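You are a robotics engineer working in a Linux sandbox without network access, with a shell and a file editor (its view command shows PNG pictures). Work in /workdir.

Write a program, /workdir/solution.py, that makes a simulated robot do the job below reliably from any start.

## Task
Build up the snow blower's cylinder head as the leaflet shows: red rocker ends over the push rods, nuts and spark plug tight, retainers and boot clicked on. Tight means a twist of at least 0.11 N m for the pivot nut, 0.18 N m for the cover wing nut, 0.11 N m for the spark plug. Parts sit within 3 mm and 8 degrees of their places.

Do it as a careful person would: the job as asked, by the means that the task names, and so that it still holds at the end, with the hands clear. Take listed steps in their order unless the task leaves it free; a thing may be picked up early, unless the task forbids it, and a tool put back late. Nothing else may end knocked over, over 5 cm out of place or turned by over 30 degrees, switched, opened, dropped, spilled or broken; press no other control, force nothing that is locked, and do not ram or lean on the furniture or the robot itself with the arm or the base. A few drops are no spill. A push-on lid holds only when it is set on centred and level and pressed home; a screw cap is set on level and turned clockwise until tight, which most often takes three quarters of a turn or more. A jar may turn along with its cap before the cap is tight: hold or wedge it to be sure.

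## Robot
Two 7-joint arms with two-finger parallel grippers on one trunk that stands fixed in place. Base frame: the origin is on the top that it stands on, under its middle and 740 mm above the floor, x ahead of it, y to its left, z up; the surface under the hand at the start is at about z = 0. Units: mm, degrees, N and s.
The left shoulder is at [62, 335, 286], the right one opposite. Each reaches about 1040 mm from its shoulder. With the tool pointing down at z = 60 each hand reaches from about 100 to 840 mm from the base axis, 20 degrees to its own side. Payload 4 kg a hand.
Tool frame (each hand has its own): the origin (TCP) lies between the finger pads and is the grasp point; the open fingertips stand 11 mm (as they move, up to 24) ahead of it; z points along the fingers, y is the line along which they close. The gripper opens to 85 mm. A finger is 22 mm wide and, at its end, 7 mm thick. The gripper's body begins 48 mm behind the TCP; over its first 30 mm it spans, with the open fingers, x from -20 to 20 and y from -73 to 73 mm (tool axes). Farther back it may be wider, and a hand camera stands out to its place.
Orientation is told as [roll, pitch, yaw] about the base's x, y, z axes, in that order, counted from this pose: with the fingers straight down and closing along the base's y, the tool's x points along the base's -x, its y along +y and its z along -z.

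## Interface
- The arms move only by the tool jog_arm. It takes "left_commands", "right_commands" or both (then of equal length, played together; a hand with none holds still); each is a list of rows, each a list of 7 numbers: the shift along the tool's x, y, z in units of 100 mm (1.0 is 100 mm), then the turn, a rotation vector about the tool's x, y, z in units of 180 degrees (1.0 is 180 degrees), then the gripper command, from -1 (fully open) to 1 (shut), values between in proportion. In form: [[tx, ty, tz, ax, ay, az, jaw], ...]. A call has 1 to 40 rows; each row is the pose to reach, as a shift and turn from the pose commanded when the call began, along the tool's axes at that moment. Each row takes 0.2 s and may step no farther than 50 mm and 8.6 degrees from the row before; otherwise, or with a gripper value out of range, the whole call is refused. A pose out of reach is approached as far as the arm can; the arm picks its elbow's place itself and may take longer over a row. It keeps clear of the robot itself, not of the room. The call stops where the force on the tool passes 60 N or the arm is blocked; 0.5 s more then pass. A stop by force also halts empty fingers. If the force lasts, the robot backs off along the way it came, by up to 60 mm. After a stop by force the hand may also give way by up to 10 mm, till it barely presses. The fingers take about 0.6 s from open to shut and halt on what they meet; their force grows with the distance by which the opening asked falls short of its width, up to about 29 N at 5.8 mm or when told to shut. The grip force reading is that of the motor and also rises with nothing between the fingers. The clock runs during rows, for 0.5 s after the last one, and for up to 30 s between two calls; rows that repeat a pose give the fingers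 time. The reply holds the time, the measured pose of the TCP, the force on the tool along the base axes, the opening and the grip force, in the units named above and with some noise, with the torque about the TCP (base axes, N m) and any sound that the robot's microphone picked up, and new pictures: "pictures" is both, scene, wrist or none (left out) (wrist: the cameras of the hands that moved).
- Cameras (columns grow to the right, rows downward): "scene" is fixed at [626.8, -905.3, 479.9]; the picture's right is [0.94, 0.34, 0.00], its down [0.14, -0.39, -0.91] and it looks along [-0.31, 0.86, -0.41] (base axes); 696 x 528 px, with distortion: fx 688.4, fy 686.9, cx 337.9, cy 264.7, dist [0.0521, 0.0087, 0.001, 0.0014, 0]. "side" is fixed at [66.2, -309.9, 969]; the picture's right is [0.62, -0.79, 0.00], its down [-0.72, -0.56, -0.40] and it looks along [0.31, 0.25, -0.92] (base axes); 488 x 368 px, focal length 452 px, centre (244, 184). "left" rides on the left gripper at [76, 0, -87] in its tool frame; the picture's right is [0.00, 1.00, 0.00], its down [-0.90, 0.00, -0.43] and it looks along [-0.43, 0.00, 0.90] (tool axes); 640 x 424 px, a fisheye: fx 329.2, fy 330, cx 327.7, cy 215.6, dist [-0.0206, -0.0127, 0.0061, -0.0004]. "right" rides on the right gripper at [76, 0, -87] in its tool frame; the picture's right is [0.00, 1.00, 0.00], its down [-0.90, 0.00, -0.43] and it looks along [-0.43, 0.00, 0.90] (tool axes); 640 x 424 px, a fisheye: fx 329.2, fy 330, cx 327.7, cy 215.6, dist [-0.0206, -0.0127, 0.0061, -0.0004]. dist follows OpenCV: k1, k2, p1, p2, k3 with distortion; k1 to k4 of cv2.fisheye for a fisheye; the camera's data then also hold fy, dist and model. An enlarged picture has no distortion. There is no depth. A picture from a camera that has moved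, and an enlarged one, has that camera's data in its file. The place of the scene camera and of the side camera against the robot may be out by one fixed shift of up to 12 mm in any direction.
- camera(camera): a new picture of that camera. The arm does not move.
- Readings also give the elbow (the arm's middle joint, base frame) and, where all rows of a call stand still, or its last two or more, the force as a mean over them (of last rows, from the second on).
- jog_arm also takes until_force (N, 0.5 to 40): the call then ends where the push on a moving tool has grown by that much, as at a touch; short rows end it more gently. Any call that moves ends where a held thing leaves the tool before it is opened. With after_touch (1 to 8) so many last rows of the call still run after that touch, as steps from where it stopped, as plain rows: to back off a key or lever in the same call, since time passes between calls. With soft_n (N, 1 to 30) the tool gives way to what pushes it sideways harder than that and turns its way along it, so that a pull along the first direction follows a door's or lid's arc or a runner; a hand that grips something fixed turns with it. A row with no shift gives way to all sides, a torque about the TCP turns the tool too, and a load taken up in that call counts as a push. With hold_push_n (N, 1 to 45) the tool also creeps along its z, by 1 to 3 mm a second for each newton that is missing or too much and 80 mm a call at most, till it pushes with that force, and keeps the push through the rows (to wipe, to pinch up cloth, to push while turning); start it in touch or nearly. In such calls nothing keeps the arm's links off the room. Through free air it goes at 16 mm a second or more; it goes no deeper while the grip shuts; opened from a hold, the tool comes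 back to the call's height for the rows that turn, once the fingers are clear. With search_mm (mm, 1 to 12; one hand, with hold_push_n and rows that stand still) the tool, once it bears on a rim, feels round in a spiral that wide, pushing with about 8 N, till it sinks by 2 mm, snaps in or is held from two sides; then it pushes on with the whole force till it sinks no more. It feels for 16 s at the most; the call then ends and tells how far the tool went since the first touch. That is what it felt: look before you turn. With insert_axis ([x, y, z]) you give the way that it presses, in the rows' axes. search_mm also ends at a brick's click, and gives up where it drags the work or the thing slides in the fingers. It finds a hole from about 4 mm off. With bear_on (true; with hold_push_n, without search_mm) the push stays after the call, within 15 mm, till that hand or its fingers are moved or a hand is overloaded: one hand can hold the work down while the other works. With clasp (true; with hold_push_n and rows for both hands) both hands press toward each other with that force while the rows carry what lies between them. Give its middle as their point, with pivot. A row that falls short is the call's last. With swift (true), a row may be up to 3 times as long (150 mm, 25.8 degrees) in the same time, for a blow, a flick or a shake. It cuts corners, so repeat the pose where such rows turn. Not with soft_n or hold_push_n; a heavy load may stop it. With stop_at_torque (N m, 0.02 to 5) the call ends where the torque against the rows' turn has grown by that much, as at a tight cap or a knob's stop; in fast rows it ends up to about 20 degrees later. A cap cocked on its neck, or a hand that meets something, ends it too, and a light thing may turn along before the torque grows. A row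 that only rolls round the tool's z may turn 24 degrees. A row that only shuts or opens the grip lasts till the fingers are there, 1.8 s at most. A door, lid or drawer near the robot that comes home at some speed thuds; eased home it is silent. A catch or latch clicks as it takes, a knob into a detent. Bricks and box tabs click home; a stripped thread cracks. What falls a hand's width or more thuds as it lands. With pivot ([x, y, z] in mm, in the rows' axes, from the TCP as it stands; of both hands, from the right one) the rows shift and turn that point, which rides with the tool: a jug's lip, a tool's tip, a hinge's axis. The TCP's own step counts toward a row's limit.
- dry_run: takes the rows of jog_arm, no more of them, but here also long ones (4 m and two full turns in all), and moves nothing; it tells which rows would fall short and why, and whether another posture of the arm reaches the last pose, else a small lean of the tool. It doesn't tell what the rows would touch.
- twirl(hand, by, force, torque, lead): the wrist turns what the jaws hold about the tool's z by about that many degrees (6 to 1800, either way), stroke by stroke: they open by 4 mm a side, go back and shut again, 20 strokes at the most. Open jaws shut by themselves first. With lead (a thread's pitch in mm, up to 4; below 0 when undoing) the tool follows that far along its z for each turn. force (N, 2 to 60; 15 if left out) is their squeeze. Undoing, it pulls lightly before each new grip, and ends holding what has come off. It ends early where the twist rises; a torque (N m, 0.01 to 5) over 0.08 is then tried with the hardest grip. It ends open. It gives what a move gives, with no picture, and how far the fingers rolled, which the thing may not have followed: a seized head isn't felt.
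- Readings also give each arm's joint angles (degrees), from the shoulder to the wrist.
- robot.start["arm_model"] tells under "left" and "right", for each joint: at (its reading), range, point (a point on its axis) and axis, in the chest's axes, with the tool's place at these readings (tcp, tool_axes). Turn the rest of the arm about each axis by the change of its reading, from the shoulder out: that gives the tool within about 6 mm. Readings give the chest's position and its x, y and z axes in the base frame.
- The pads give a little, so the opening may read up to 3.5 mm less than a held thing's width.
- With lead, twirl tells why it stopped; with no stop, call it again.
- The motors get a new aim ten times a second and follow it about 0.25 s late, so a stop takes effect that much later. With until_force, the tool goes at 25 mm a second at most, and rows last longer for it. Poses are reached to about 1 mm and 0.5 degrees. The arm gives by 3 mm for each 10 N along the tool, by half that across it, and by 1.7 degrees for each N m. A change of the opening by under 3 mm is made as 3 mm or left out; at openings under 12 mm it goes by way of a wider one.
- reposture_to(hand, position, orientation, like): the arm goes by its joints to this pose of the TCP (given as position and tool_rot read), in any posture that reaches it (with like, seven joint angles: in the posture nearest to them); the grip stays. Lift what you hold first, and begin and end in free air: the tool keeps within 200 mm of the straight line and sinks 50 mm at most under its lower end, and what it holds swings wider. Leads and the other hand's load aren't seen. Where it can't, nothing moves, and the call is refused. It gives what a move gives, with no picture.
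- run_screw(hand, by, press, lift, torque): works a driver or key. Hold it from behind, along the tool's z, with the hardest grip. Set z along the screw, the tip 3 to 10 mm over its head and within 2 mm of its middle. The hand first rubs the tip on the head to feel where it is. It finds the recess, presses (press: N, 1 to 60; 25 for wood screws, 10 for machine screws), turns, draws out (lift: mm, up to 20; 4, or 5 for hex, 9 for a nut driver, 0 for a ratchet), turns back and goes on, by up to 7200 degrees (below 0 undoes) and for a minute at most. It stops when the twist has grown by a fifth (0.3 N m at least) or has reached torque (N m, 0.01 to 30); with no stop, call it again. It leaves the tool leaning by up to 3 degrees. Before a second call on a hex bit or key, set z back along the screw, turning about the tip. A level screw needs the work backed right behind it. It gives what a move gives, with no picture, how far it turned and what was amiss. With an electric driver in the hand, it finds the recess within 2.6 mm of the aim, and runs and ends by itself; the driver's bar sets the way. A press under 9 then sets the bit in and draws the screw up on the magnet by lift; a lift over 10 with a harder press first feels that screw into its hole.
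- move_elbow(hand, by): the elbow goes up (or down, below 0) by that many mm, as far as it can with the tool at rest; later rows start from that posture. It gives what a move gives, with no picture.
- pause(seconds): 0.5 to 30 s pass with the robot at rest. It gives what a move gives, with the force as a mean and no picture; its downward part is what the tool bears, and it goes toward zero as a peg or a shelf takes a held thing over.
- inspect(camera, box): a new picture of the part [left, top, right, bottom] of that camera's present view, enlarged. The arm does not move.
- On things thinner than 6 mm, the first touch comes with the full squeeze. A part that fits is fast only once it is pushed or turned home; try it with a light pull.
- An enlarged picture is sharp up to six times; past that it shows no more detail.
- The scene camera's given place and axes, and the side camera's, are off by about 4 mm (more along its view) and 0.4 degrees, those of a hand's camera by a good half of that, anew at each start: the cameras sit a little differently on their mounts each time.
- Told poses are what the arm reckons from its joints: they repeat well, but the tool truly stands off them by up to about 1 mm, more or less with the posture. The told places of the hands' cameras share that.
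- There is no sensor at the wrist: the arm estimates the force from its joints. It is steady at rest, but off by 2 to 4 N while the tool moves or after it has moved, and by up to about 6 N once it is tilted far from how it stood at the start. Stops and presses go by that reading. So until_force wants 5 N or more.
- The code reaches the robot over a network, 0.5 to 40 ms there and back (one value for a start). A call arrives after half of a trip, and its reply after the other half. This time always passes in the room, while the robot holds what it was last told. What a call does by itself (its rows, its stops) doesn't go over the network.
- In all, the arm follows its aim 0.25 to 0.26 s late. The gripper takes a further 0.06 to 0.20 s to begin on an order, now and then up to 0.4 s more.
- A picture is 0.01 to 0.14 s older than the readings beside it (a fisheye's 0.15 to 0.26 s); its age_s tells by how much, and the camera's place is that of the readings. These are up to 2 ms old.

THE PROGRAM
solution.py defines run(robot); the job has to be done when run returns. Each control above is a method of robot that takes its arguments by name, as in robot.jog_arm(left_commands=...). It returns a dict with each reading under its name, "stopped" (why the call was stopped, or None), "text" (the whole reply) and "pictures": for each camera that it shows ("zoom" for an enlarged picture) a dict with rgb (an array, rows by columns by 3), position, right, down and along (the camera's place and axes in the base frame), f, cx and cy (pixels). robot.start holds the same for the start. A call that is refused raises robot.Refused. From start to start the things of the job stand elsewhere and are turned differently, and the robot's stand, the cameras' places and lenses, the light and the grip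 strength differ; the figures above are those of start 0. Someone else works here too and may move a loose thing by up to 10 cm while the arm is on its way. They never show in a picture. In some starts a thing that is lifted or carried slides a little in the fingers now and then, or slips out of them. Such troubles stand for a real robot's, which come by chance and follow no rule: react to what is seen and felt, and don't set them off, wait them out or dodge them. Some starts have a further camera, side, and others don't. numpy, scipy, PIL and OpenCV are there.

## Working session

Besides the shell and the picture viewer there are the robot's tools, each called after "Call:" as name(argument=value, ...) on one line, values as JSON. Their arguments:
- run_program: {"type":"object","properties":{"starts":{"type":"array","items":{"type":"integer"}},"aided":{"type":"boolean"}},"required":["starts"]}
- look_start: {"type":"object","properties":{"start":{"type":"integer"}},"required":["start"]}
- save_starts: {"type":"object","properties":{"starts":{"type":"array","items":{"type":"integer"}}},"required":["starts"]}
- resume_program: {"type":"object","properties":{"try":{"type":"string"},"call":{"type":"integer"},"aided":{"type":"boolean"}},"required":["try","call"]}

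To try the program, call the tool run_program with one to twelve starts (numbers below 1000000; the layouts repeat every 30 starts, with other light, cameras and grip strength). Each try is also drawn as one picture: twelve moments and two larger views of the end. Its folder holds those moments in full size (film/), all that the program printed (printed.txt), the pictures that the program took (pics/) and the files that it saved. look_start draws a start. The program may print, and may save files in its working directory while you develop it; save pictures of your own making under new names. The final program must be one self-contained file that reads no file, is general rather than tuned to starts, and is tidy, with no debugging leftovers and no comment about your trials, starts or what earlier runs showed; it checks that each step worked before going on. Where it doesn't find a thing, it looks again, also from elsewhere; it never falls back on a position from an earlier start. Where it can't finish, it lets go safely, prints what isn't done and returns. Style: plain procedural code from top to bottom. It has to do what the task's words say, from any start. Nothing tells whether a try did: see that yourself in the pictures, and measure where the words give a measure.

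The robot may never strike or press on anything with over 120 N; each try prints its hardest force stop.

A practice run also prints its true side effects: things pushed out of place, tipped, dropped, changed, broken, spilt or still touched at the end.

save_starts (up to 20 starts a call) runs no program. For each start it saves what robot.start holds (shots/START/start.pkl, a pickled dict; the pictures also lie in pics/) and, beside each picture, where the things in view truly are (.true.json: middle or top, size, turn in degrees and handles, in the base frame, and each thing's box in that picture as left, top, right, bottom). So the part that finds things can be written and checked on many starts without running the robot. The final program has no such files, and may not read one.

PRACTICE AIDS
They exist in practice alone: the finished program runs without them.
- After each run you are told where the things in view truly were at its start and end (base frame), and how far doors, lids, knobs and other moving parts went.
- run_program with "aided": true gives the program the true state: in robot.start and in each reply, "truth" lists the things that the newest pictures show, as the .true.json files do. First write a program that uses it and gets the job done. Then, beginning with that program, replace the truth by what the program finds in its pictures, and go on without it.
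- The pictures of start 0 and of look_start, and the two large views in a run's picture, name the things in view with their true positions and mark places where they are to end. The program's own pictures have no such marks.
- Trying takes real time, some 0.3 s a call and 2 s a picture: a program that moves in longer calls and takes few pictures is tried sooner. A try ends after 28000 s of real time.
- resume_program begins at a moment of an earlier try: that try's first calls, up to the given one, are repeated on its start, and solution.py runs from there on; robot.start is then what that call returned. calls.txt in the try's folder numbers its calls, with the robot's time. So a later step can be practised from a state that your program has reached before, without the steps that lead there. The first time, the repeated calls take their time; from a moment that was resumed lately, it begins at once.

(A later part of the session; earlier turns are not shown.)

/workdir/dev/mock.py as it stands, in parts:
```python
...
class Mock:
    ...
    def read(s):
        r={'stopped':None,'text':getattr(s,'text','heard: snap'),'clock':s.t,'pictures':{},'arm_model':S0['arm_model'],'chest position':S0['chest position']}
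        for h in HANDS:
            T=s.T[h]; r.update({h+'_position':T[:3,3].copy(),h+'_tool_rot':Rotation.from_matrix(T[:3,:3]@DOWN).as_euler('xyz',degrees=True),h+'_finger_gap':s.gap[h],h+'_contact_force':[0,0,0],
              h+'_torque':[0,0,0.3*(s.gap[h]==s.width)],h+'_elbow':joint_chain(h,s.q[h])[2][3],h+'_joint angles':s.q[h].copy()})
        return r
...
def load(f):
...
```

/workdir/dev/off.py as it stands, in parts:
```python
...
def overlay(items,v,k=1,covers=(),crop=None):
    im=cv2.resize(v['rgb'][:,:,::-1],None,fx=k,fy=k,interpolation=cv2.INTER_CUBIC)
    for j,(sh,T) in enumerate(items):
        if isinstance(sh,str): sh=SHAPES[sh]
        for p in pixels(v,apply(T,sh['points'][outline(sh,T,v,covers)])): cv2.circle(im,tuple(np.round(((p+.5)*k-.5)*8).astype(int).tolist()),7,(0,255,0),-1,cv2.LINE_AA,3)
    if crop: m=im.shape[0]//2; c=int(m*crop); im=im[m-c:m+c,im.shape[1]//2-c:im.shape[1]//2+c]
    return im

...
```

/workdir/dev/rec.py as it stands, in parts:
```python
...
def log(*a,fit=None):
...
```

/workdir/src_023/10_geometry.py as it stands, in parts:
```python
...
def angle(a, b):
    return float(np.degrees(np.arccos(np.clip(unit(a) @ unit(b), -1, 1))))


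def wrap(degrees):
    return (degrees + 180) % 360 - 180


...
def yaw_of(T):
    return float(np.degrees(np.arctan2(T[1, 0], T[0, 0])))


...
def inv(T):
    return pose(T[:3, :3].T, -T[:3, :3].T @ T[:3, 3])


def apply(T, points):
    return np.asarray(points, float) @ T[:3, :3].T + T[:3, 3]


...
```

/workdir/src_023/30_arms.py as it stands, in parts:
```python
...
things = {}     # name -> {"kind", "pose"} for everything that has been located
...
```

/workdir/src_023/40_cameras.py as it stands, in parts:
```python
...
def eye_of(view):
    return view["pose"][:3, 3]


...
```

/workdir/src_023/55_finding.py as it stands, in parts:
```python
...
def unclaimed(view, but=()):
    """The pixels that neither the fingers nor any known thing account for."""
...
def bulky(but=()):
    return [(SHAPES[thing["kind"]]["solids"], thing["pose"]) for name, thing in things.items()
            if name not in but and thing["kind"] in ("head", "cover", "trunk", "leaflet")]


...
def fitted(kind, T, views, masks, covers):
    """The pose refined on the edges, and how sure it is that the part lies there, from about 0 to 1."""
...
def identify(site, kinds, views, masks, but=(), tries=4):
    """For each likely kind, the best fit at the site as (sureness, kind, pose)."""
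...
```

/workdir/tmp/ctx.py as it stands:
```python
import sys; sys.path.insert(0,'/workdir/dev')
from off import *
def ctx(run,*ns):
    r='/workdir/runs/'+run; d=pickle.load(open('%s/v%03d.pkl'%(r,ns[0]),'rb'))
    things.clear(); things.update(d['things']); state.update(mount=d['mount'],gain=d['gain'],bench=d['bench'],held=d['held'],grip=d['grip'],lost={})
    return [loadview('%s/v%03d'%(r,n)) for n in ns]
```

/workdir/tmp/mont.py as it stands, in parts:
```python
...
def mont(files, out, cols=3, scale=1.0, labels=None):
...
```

```bash
cd /workdir; for f in runs/02[23]_start*/log.txt; do awk -v f=$(dirname $f | sed 's/runs.//;s/start//') '/STEP/{if(s)print f,h,k,g,s; s="";k=$3} /^#.*jog/{hh=substr($3,1,1)} /^#.*jog/{match($0,/ g [0-9.]+ [0-9.]+/); gg=substr($0,RSTART,RLENGTH); split(gg,a," "); if(a[3]>5) G=a[3]} /^stroke/&&$3==11{s=s" "int($6*100+.5); h=hh; g=G}' $f; done | cut -c1-150
```

```text
022_32 r nut 38.9  17 15 19
022_32 r nut 39.3  13 21 14
022_33 r nut 26.8  6 7 11 18
022_33 l nut 26.9  5 12 1 8 2 8 14 7 0 13 8 5 11 7 10 13 4 17
022_37 r nut 38.0  3 12 14 15
022_37 r nut 37.3  4 9 15 20
022_39 r nut 29.2  -1 -16 1 6 25 6 -8 14
022_39 r nut 29.6  0 5 -7 4 9 11 1 16
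022_44 r nut 44.0  16 11 12
022_44 r nut 44.0  19 13 8
022_47 r nut 29.8  1 11 -2 4 11 10 4 22
022_47 r nut 30.0  7 -2 13 4 5 9 5 8 9 7 16
022_49 l nut 35.3  19 2 13 7
022_49 l nut 34.9  27 -3 9 8
022_54 r nut 41.4  11 18 5 5
022_54 l nut 41.3  7 16 15
022_55 l nut 29.8  0 1 3 6 -3 10 -1 11 5 14 9 12 16
022_55 l nut 30.3  1 0 0 1 0 0 2 2 18 9 9
022_59 l nut 22.5  6 13 8 3 9 8 6 15
022_59 l nut 23.0  4 5 6 -3 1 7 4 10 3 16
023_67 r nut 21.7  9 4 12 8 -2 10 7 9 9 8 8 3 4 4 16 5 3 14
023_67 r nut 21.6  3 10 1 11 2 2 10 4 16 5
023_70 r nut 42.5  18 7 7 20
023_70 l nut 43.2  17 10 -4 28
023_79 l nut 26.1  10 6 6 12 11 6 8 9 11 7 -1 5 6 5 0 4 10 8 5 7 6 3 11 3 4 9 5 11 4 -2 13 12 16 9 4 7
023_79 l nut 25.4  11 2 4 -5 1 12 6 8 11 3 6 6 5 20
023_81 l nut 26.6  11 4 16 8
023_81 l nut 26.3  11 11 11 4 10 15
023_83 r nut 39.4  8 12 19
023_83 r nut 39.6  1 0 3 4 5 8 13 13 7 12 16
023_86 l nut 36.6  7 2 11 14 3 25
023_86 l nut 37.0  14 0 0 5 4 6 11 0 14 15
023_88 r nut 37.3  15 17 9
023_88 l nut 36.5  6 16 12 7
```

```bash
cd /workdir; grep -l "twirl" runs/*/log.txt runs/*/printed.txt runs/*/calls.txt dev/*.py 2>/dev/null; grep -h "twirl" runs/*/log.txt runs/*/printed.txt 2>/dev/null | sed -E "s/ q \[[^]]*\]//" | cut -c1-520 | head -20
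```

```text
runs/012_start16/log.txt
runs/012_start18/log.txt
runs/014_start16/log.txt
runs/012_start16/calls.txt
runs/012_start18/calls.txt
runs/014_start16/calls.txt
runs/015_start16/calls.txt
dev/x3.py
#90 twirl right {'by': 360, 'lead': 1.25, 'force': 15, 'torque': 0.25} t 200.8 p [281.9, -210.2, 129.2] r [0.3, 0.6, 152.2] F [-3.1, 1.6, -0.3] T [0.02, -0.03, 0.1] g 25.7 0.0 ['fingers rolled: 61.0', 'strokes: 3', 'stopped: the twist at the wrist rose to the torque asked for']
#92 twirl right {'by': 1800, 'lead': 1.25, 'force': 15, 'torque': 0.25} t 212.0 p [280.2, -210.4, 129.8] r [0.4, 0.8, 148.2] F [-3.9, 0.5, 0.6] T [-0.03, 0.05, -0.07] g 25.7 0.1 ['fingers rolled: 2.0', 'strokes: 2', 'stopped: the twist at the wrist rose to the torque asked for']
#72 twirl right {'by': 360, 'lead': 1.25, 'force': 15, 'torque': 0.25} t 150.5 p [412.8, -279.0, 174.9] r [-0.4, 0.5, 1.4] F [0.9, -0.8, 0.9] T [0.09, 0.19, -0.08] g 55.2 0.0 ['fingers rolled: 360.0', 'strokes: 3']
#74 twirl right {'by': 1800, 'lead': 1.25, 'force': 15, 'torque': 0.25} t 153.5 p [412.1, -278.1, 178.5] r [-0.1, 0.3, 1.5] F [0.9, 0.1, 1.1] T [-0.11, 0.18, -0.05] g 0.0 21.5 ['fingers rolled: 0.0', 'strokes: 0', 'stopped: the jaws are shut, and hold nothing']
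#91 twirl right {'by': 80, 'torque': 0.15, 'force': 15} t 378.5 p [283.8, -210.8, 129.5] r [0.4, 0.5, -177.2] F [0.7, -0.1, -0.8] T [-0.06, -0.03, 0.12] g 26.1 0.1 ['fingers rolled: 80.0', 'strokes: 2']
#94 twirl right {'by': 80, 'torque': 0.15, 'force': 15} t 388.1 p [285.0, -210.9, 130.6] r [0.3, 0.5, -177.1] F [-0.6, 0.3, -2.8] T [-0.1, -0.04, 0.16] g 26.1 0.0 ['fingers rolled: 80.0', 'strokes: 2']
#97 twirl right {'by': 80, 'torque': 0.15, 'force': 15} t 398.0 p [284.5, -211.0, 129.2] r [0.4, 0.9, -177.3] F [1.0, 1.1, -1.5] T [-0.18, 0.0, -0.09] g 26.1 0.0 ['fingers rolled: 80.0', 'strokes: 2']
#100 twirl right {'by': 80, 'torque': 0.15, 'force': 15} t 407.6 p [284.4, -211.0, 129.8] r [0.3, 0.5, -177.0] F [-0.2, 0.3, -0.9] T [-0.14, -0.03, 0.0] g 26.1 0.0 ['fingers rolled: 80.0', 'strokes: 2']
#103 twirl right {'by': 80, 'torque': 0.15, 'force': 15} t 417.2 p [284.5, -210.8, 129.9] r [0.5, 0.6, -177.1] F [0.9, -0.2, -1.5] T [0.12, 0.17, -0.06] g 26.1 0.1 ['fingers rolled: 80.0', 'strokes: 2']
#106 twirl right {'by': 80, 'torque': 0.15, 'force': 15} t 427.0 p [284.5, -210.9, 129.9] r [0.3, 0.7, -177.3] F [0.3, 1.7, -0.9] T [-0.4, 0.04, 0.05] g 25.7 0.0 ['fingers rolled: 80.0', 'strokes: 2']
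#109 twirl right {'by': 80, 'torque': 0.15, 'force': 15} t 436.6 p [284.6, -210.7, 130.7] r [0.5, 1.0, -176.8] F [-0.9, 0.5, -1.7] T [-0.31, -0.19, -0.02] g 26.1 0.1 ['fingers rolled: 80.0', 'strokes: 2']
```

```bash
cd /workdir; for f in dev/x3.py dev/x4.py dev/x5.py dev/x6.py; do echo "--- $f"; cat $f | cut -c1-220 | head -24; done; ls -d runs/01[2-8]*; for r in runs/016_start16 runs/017_start16; do echo $r; tail -25 $r/printed.txt | cut -c1-220; done
```

```text
--- dev/x3.py
def tw(h,seat,**kw):
    r=control('twirl',hand=h,**kw); log('H',height_over(h,seat),finger_gap(h)); snap(h,held_pose(h)[:3,3],45)
def run(robot):
    aided_setup(robot); checkpoint('cal')
    A=things['head']['pose'][1,3]>-240
    cnt={}
    for kind,place in (STEPS[6:10] if A else STEPS[10:]):
      try:
        cnt[kind]=cnt.get(kind,0)+1; name='%s %d'%(kind,cnt[kind]); DBG['tag']=name
        plan=fetch(name,place); h=plan['hand']
        seat=bring_over(name,plan); checkpoint('over_'+name.replace(' ',''))
        lower_in(h,seat,2 if kind in('rocker','cover') else 14)
        snap(h,held_pose(h)[:3,3],45); checkpoint('landed_'+name.replace(' ',''))
        if kind in('nut','plug','wing nut'):
            if name!='nut 2':
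                tw(h,seat,by=360,lead=1.25,force=15,torque=0.25)
                tw(h,seat,by=1800,lead=1.25,force=15,torque=0.25)
        if kind=='boot':
            for i in range(8):
                glide(h,shifted(tool_pose(h),-Z*2),1,2); log('PUSH',height_over(h,seat),tool_force(h))
                if tool_force(h)[2]>22: break
            glide(h,shifted(tool_pose(h),Z*tool_force(h)[2]*.3),1,2)
        let_go(h,plan['place']['opening'],60)
        things[name]['seat']=inv(things['head']['pose'])@things[name]['pose']
--- dev/x4.py
def roll_rows(h,degs,gaps):
    return control('jog_arm',**{h+'_commands':[[0,0,0,0,0,d/180,1-2*g/OPEN] for d,g in zip(degs,gaps)]})
def run(robot):
    restore(robot); h='right'; name='nut 1'; seat=pose(None,STEPS[8][1])
    T0=tool_pose(h); Hd=things['head']['pose']
    set_opening(h,21)
    for dz in (0,2.5):
        for s in (1,-1):
            A=shifted(T0,Z*dz); glide(h,A,5,1)
            follow(h,[A@upright(0,0,0,s*d) for d in range(3,63,3)],until_force=5)
            log('LIMIT',dz,s,yaw_of(inv(A)@tool_pose(h)),apply(inv(Hd),apply(tool_pose(h),(0,0,fingertip(21)))),apply(inv(tool_pose(h))@Hd,(-24,0,140)))
            glide(h,A,5,1)
    glide(h,T0@upright(0,0,0,-20),5,1)
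    for i in range(40):
        r=roll_rows(h,[0,20,40,40,40],[0]*5); t=r[h+'_torque'][2]; g=finger_gap(h); F=tool_force(h)
        if i%8==7: snap(h,apply(Hd,(0,0,108)),30)
        r=roll_rows(h,[0,-20,-40],[21]*3); log('STROKE',i,t,r[h+'_torque'][2],g,F)
        if i%4==3: glide(h,T0@upright(0,0,0,-20),5)
    glide(h,shifted(T0,Z*50))
--- dev/x5.py
def roll_rows(h,degs,gaps,**kw):
    return control('jog_arm',**{h+'_commands':[[0,0,0,0,0,d/180,1-2*g/OPEN] for d,g in zip(degs,gaps)]},**kw)
def run(robot):
    restore(robot); h='right'; name='nut 1'; seat=pose(None,STEPS[8][1])
    Hd=things['head']['pose']; T0=tool_pose(h)@upright(0,0,0,-40); state['opening'][h]=22
    for e in list(range(20,64,3))+[0,0,0]:
        glide(h,T0@upright(0,0,0,-40),5)
        r=roll_rows(h,[0,e/3,e*2/3,e],[0]*4); a=r[h+'_torque'][2]; g=finger_gap(h); y=yaw_of(inv(T0)@tool_pose(h))
        b=control('pause',seconds=1)[h+'_torque'][2]
        set_opening(h,22); c=state['reading'][h+'_torque'][2]; d=control('pause',seconds=.5)[h+'_torque'][2]
        log('STROKE',e,round(y,1),g,a,b,c,d,'diff',round(a-c,2),round(b-d,2))
    glide(h,shifted(T0,Z*50))
--- dev/x6.py
def over(h,x,y,z,gap,roll=0):
    p=apply(things['head']['pose'],(x,y,z+fingertip(gap))); return rolled(h,p,-Z,roll)
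def zof(h,name):
    th=things[name]; v=snap(h,th['pose'][:3,3],35); cv=fingers_in(v)+covers_in([v])
    T=refine(SHAPES[th['kind']],th['pose'],[v],firmness_of((.3,.3,3,.3,.3,10)),(24,10,5),cv); th['pose']=T
    log('Z',apply(inv(things['head']['pose']),T[:3,3]),yaw_of(T),fit=(th['kind'],T,[v],cv))
def run(robot):
    aided_setup(robot); checkpoint('cal')
    for kind,place in STEPS[10:]:
      try:
        name=kind+' 1'; DBG['tag']=name
        plan=fetch(name,place); h=plan['hand']
        seat=bring_over(name,plan); checkpoint('over_'+name.replace(' ',''))
        lower_in(h,seat,{'plug':-8,'cover':0,'wing nut':-8,'boot':-8}[kind])
        snap(h,held_pose(h)[:3,3],45); checkpoint('landed_'+name.replace(' ',''))
        if kind=='boot':
            let_go(h,28,45); zof(h,name); checkpoint('boot_on')
            top=apply(inv(things['head']['pose']),things[name]['pose'][:3,3])[2]+20
            state['opening'][h]=0; glide(h,over(h,66,0,top+5,0,roll_of(h,tool_pose(h))),10,1)
            for i in range(14):
                glide(h,shifted(tool_pose(h),-Z*2),1,2); log('PUSH',apply(inv(things['head']['pose']),apply(tool_pose(h),(0,0,fingertip(0))))[2],tool_force(h))
                if tool_force(h)[2]>28: break
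            glide(h,shifted(tool_pose(h),Z*40),5); zof(h,name); break
        let_go(h,48 if kind=='wing nut' else plan['place']['opening'],14 if kind!='cover' else 40)
runs/012_start16
runs/012_start18
runs/013_start16
runs/014_start16
runs/015_start16
runs/016_start16
runs/016_start25
runs/016_start7
runs/017_start7
runs/018_start7
runs/016_start16
the right hand was stopped on its way
the wing nut 1 was missed
Traceback (most recent call last):
  File "solution.py", line 1550, in run
    plan=fetch(name,place); h=plan['hand']
  File "solution.py", line 1534, in fetch
    plan=plan_move(name,seats_of(kind,place),[h,other(h)]); log('PLAN',name,plan['hand'],plan['moves'],plan['grasp']['pose'][:3].ravel(),plan['pick']['room'],plan['place']['room'],round(time.time()-t0,1))
                                                                            ~~~~^^^^^^^^
TypeError: 'NoneType' object is not subscriptable
runs/017_start16tail: cannot open 'runs/017_start16/printed.txt' for reading: No such file or directory
```

```bash
cd /workdir; grep -h "^STROKE" runs/015_start16/log.txt | cut -c1-100; echo; grep -h "^STROKE" runs/014_start16/log.txt | awk '{printf "%s:%.2f/%s ", $2,$3-$4,$5}'; echo; grep -h -m3 -E "g 1[67]\.[0-9] [0-9]" runs/015_start16/log.txt | cut -c1-200; grep -E "^#.*jog" runs/023_start79/log.txt | sed -n '470,476p' | cut -c1-220
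```

```text
STROKE 20 -20.5 17.2 0.17 0.14 -0.03 -0.03 diff 0.2 0.17
STROKE 23 -17.4 17.2 0.29 0.23 0.11 0.12 diff 0.18 0.11
STROKE 26 -14.1 17.2 0.27 0.11 0.11 0.12 diff 0.16 -0.01
STROKE 29 -11.3 17.2 -0.08 -0.23 -0.24 -0.24 diff 0.16 0.01
STROKE 32 -8.0 17.2 -0.01 -0.06 -0.16 -0.17 diff 0.15 0.11
STROKE 35 -5.3 17.2 0.07 0.04 -0.01 -0.02 diff 0.08 0.06
STROKE 38 -2.0 16.8 0.15 0.03 0.05 0.05 diff 0.1 -0.02
STROKE 41 0.5 16.8 0.09 0.01 -0.04 -0.04 diff 0.13 0.05
STROKE 44 3.7 16.5 0.16 0.1 -0.01 -0.02 diff 0.17 0.12
STROKE 47 6.8 16.8 0.2 0.13 0.0 0.0 diff 0.2 0.13
STROKE 50 9.6 16.8 0.29 0.22 0.06 0.06 diff 0.23 0.16
STROKE 53 12.8 16.8 0.24 0.16 0.02 0.04 diff 0.22 0.12
STROKE 56 16.0 17.2 0.2 0.18 0.0 0.01 diff 0.2 0.17
STROKE 59 18.7 17.2 0.16 0.14 -0.05 -0.04 diff 0.21 0.18
STROKE 62 22.2 17.2 0.29 0.26 0.12 0.12 diff 0.17 0.14
STROKE 0 -40.3 17.2 0.11 0.13 0.15 0.15 diff -0.04 -0.02
STROKE 0 -39.7 17.2 0.11 0.11 0.1 0.1 diff 0.01 0.01
STROKE 0 -39.8 17.2 0.03 0.1 0.07 0.07 diff -0.04 0.03

0:-16.89/-13.900590121220448 1:-16.61/-38.80490484960872 2:-16.84/-38.09835072912104 3:-16.79/-30.498999260914417 4:-16.95/-38.903572243772224 5:-16.73/-36.203866842375795 6:-17.04/40.00107223907505 7:-17.09/40.00526094610753 8:-17.08/39.90387881142035 9:-17.15/40.00246846219166 10:-17.14/40.101762572448486 11:-17.06/40.40311863448915 12:-17.12/39.90317858759154 13:-17.03/39.50251813913004 14:-17.23/39.70390709219314 15:-17.08/40.199673114378406 
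#91 jog_arm right {'right_commands': 4} t 523.0 p [285.5, -208.1, 129.4] r [1.0, 0.2, -116.8] F [5.3, -0.4, -1.3] T [-0.29, -0.13, 0.17] g 17.2 32.5 q [92, 33, 91, 137, -44, 52, 92] 
#92 pause right {'seconds': 1} t 524.5 p [285.5, -208.1, 129.4] r [1.0, 0.3, -117.0] F [4.8, -0.1, -1.4] T [-0.29, -0.18, 0.14] g 17.2 32.4 q [92, 34, 91, 137, -44, 52, 92] 
#96 jog_arm right {'right_commands': 4} t 529.6 p [284.8, -209.4, 129.3] r [0.8, 0.7, -119.9] F [4.2, -1.4, 0.4] T [-0.13, -0.18, 0.29] g 17.2 32.7 q [92, 34, 92, 138, -45, 52, 90] 
#614 jog_arm left {'left_commands': 4} t 1017.6 p [362.4, -230.2, 184.9] r [-0.1, 0.0, 90.8] F [2.7, -2.8, 0.0] T [0.37, 0.3, -0.01] g 22.1 0.1 q [70, 52, 24, 50, -18, 81, 37] 
#615 jog_arm left {'left_commands': 10} t 1020.5 p [361.3, -230.4, 163.7] r [0.1, 0.2, 136.2] F [0.8, -0.7, -1.5] T [0.12, 0.1, -0.13] g 22.1 0.1 q [74, 54, 34, 53, -27, 79, -4] 
#616 jog_arm left {'left_commands': 1} t 1021.4 p [361.3, -230.4, 163.6] r [0.1, 0.2, 136.2] F [0.8, -0.7, -1.6] T [0.09, 0.08, -0.14] g 30.0 0.1 q [74, 54, 34, 53, -27, 79, -4] 
#619 jog_arm left {'left_commands': 10} t 1025.2 p [361.7, -230.8, 163.5] r [0.1, -0.2, 178.2] F [1.2, -0.7, -1.0] T [0.06, 0.11, -0.04] g 22.1 0.0 q [77, 55, 41, 53, -33, 82, -43] 
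#620 jog_arm left {'left_commands': 2} t 1026.0 p [362.0, -230.5, 139.8] r [-0.1, 0.2, 178.2] F [0.7, -0.5, -0.1] T [0.06, 0.03, 0.02] g 22.1 0.0 q [77, 56, 41, 55, -33, 78, -42] 
#621 jog_arm left {'left_commands': 4, 'until_force': 9} t 1027.4 p [362.2, -230.8, 129.6] r [0.0, -0.3, 178.2] F [-1.0, -0.4, -0.3] T [0.1, -0.22, -0.01] g 22.1 0.0 q [77, 57, 40, 55, -34, 78, -42] 
#622 jog_arm left {'left_commands': 3} t 1028.5 p [362.1, -230.8, 129.5] r [0.0, -0.3, 178.7] F [-0.1, -0.5, -0.2] T [0.14, 0.0, -0.01] g 22.1 0.0 q [77, 57, 40, 55, -34, 78, -43] 
```

```bash
cd /workdir; cat > tmp/u.py <<'E'
from ctx import *
import json
print([np.round(r) for r in pickle.load(open('/workdir/shots/0/start.pkl','rb'))['arm_model']['right']['range']])
for r in sorted(glob.glob('/workdir/runs/02[23]_*')):
    k=int(r.split('start')[1])%30; S,Th=pickle.load(open(r+'/cp_0.pkl','rb'))[:2]; T=Th['leaflet']['pose']; tr=None
    for f in glob.glob('/workdir/shots/%d/pics/*.true.json'%k):
        d=json.load(open(f)); d=d if isinstance(d,list) else [x for v in d.values() if isinstance(v,list) for x in v]
        for t in d:
            if 'leaflet' in str(t.get('name')): tr=t
    m=[l for l in open(r+'/log.txt') if l.startswith('furn')][-1].strip()
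    if tr:
        key=[x for x in tr if 'turn' in x or 'yaw' in x][0]; c=np.array(tr.get('middle',tr.get('centre'))); e=apply(inv(T),c)-(0,72,132)
        print(r[-11:],m,e[:2].round(),round(wrap(yaw_of(T)-tr[key])),apply(inv(S['bench']),c)[:2].round(),round(tr[key]-yaw_of(S['bench'])))
    else: print(r[-11:],m)
E
cd tmp; python3 u.py
```

```text
[array([-175.,  175.]), array([-126.,  126.]), array([-175.,  175.]), array([  2., 145.]), array([-175.,  175.]), array([-117.,  117.]), array([-175.,  175.])]
022_start32 furnishings [0.72 0.76 0.65 0.9 ]
022_start33 furnishings [0.71 0.75 0.65 0.75]
022_start35 furnishings [0.65 0.79 0.67 0.74] [ 9. 22.] 0 [417. 251.] -5
022_start37 furnishings [0.62 0.7  0.63 0.85]
022_start38 furnishings [0.66 0.72 0.69 0.87]
022_start39 furnishings [0.67 0.75 0.7  0.88]
022_start44 furnishings [0.62 0.76 0.66 0.86]
022_start47 furnishings [0.55 0.64 0.56 0.52] [ 1. 21.] -1 [370. 231.] -6
022_start49 furnishings [0.66 0.75 0.73 0.94]
022_start54 furnishings [0.65 0.78 0.71 0.89] [ 2. 22.] 0 [420. 255.] 5
022_start55 furnishings [0.71 0.77 0.68 0.87]
022_start59 furnishings [0.64 0.74 0.6  0.89] [ 0. 24.] 0 [386. 249.] -2
023_start61 furnishings [0.64 0.77 0.73 0.92] [-1. 22.] 1 [361. 251.] 0
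023_start65 furnishings [0.64 0.78 0.67 0.87] [ 3. 17.] 1 [421. 246.] -5
023_start67 furnishings [0.66 0.73 0.69 0.85]
023_start68 furnishings [0.62 0.69 0.65 0.87]
023_start70 furnishings [0.6  0.74 0.67 0.78] [ 4. 21.] 0 [350. 245.] -1
023_start71 furnishings [0.67 0.74 0.62 0.91] [ 3. 17.] 0 [398. 268.] 4
023_start72 furnishings [0.52 0.62 0.64 0.86] [-1. 25.] 0 [358. 265.] -2
023_start79 furnishings [0.56 0.68 0.65 0.89]
023_start81 furnishings [0.66 0.75 0.76 0.91]
023_start83 furnishings [0.61 0.71 0.67 0.82]
023_start86 furnishings [0.64 0.76 0.68 0.88]
023_start88 furnishings [0.66 0.78 0.73 0.94] [-1. 24.] 0 [341. 253.] 4
```

```bash
cd /workdir; for f in runs/02[23]_start*/log.txt; do awk '/STEP/{exit} /rod in holder/{printf "%s ",$4} /found rod/{printf "* "}' $f; echo -n "| "; done; echo; grep -h "^examine rod" runs/02[23]_start*/log.txt | awk '{printf "%s ",$4}'; echo; grep -h "^examine" runs/02[23]_start*/log.txt | sed -E 's/examine (.*) [12] ([0-9.]+) .*/\1:\2/' | sort | awk -F: '{a[$1]=a[$1]" "$2} END{for(k in a) print k, substr(a[k],1,90)}'; grep -h "^standoff" runs/02[23]_start*/log.txt | tr -d '[]' | awk '{d=sqrt($3^2+$4^2); printf "%.1f\n", d}' | sort -n | awk '{a[NR]=$1} END{print NR, a[int(NR/2)], a[int(NR*.9)], a[int(NR*.97)], a[NR]}'; grep -A3 -B9 "wing nut is not where" runs/023_start88/log.txt | cut -c1-200 | grep -v "^#.*jog"
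```

```text
0.62 * 0.65 * | 0.69 * 0.64 * | 0.7 * 0.67 * | 0.65 * 0.69 * | 0.66 * 0.68 * | 0.68 * 0.73 * | 0.68 * 0.66 * | 0.69 * 0.62 * | 0.72 * 0.68 * | 0.68 * 0.67 * | 0.64 * 0.66 * | 0.69 * 0.65 * | 0.71 * 0.7 * | 0.68 * 0.67 * | 0.67 * 0.72 * | 0.61 * 0.6 * | 0.65 * 0.65 * | 0.64 * 0.66 * | 0.6 * 0.62 * | 0.59 * 0.64 * | 0.6 * 0.66 * | 0.69 * 0.64 * | 0.7 * 0.64 * | 0.73 * 0.72 * | 
0.74 0.82 0.74 0.75 0.74 0.76 0.8 0.8 0.79 0.77 0.73 0.75 0.67 0.77 0.72 0.7 0.76 0.79 0.77 0.83 0.72 0.76 0.8 0.7 0.76 0.78 0.65 0.68 0 0.28 0.3 0.29 0.34 0.74 0.77 0.76 0.71 0.71 0.57 0.73 0.67 0.59 0.56 0.47 0.33 0.67 0.67 0.76 0.75 0.78 0.7 0.81 0.75 0.79 0.72 0.75 0.75 0.77 0.82 0.72 
rod  0 0.28 0.29 0.3 0.33 0.34 0.47 0.56 0.57 0.59 0.65 0.67 0.67 0.67 0.67 0.68 0.7 0.7 0.7 0
rocker  0 0 0.61 0.62 0.66 0.67 0.68 0.7 0.7 0.7 0.71 0.72 0.74 0.74 0.74 0.76 0.76 0.76 0.76 0.7
nut  0.26 0.61 0.73 0.74 0.75 0.76 0.77 0.77 0.79 0.8 0.8 0.8 0.82 0.82 0.82 0.83 0.83 0.83 0.
wing nut  0.25 0.71 0.75 0.78 0.78 0.8 0.82 0.82 0.86 0.87 0.87 0.88 0.89 0.89 0.91 0.91 0.91 0.91 
retainer  0 0.57 0.58 0.64 0.66 0.66 0.66 0.69 0.69 0.72 0.72 0.73 0.73 0.74 0.74 0.74 0.75 0.75 0.
spring  0 0.59 0.62 0.63 0.64 0.66 0.68 0.68 0.68 0.71 0.71 0.71 0.73 0.73 0.73 0.73 0.73 0.74 0.
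boot  0.77 0.77 0.81 0.81 0.82 0.83 0.85 0.86 0.89 0.89 0.89 0.89 0.89 0.9 0.91 0.92 0.92 0.92 
plug  0.68 0.72 0.72 0.72 0.74 0.74 0.75 0.77 0.78 0.78 0.79 0.79 0.79 0.79 0.79 0.79 0.79 0.79
cover  0.75 0.76 0.77 0.78 0.79 0.8 0.8 0.82 0.83 0.83 0.83 0.83 0.84 0.86 0.87 0.87 0.88 0.89
380 0.3 0.8 1.2 3.4
#922 inspect -> v206 12 wing nut
straighten right [ 15.  29.  46. 118. -42.  40. -50.]
#924 reposture_to right {'position': [463.8, -433.6, 123.0], 'like': [-17.604454851726764, 23.718004201024243, 0.0, 117.03829742275262, -8.536365421513832, 30.58950220494208, -83.41422272846313], 'ori
#926 inspect -> v207 12 wing nut
examine wing nut 1 0.25 (array([ 486.32, -433.14,   20.89]), array([-0.,  0.,  1.]))
forget wing nut 1 [ 478.85 -441.33   21.3 ]
TROUBLE the wing nut is not where it was seen
```

```bash
cd /workdir; awk '/STEP 3/{p=1} p' runs/023_start72/log.txt | grep -m5 inspect; cat > tmp/u.py <<'E'
from ctx import *
import re
L=open('/workdir/runs/023_start72/log.txt').read().split('=====STEP 3')[1]; n=[int(x) for x in re.findall(r'-> v(\d+)',L)[:3]]
V=ctx('023_start72',*n); name='retainer 2'; T0=things[name]['pose']; print(T0[:3,3],T0[:3,2]); print([ (eye_of(v).round(), round(angle(eye_of(v)-T0[:3,3],eye_of(V[0])-T0[:3,3]))) for v in V])
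masks=[unclaimed(v,[name]) for v in V]
s,k,T=identify((T0[:3,3],14),['retainer'],V[:2],masks[:2],[name])[0]; print(s,T[:3,3],T[:3,2])
s2,k,T2=identify((T0[:3,3],14),['retainer'],V,masks,[name])[0]; print(s2,T2[:3,3],T2[:3,2])
s3,T3=fitted('retainer',T0,V[:2],masks[:2],bulky()); print(s3,T3[:3,3],T3[:3,2])
mont([overlay([('retainer',t)],v) for t in (T,T2) for v in V],'/workdir/tmp/m.png',3,0.75)
E
cd tmp; python3 u.py
```

```text
#116 inspect -> v042 3 retainer
#120 inspect -> v043 3 retainer
#122 inspect -> v044 3 retainer
#132 inspect -> v045 3 retainer
#134 inspect -> v046 3 retainer
[88.25 -4.44 13.37] [-0.6  -0.6   0.53]
[(array([ 77.,  -2., 203.]), 0), (array([114., -31., 200.]), 14), (array([227.,  25., 123.]), 55)]
0.7393551626704965 [88.47 -5.74 14.25] [-0.57 -0.61  0.55]
0.6621157405089314 [88.27 -5.33 12.02] [-0.57 -0.58  0.59]
0.7357434186609921 [88.51 -5.77 14.38] [-0.58 -0.61  0.55]
```

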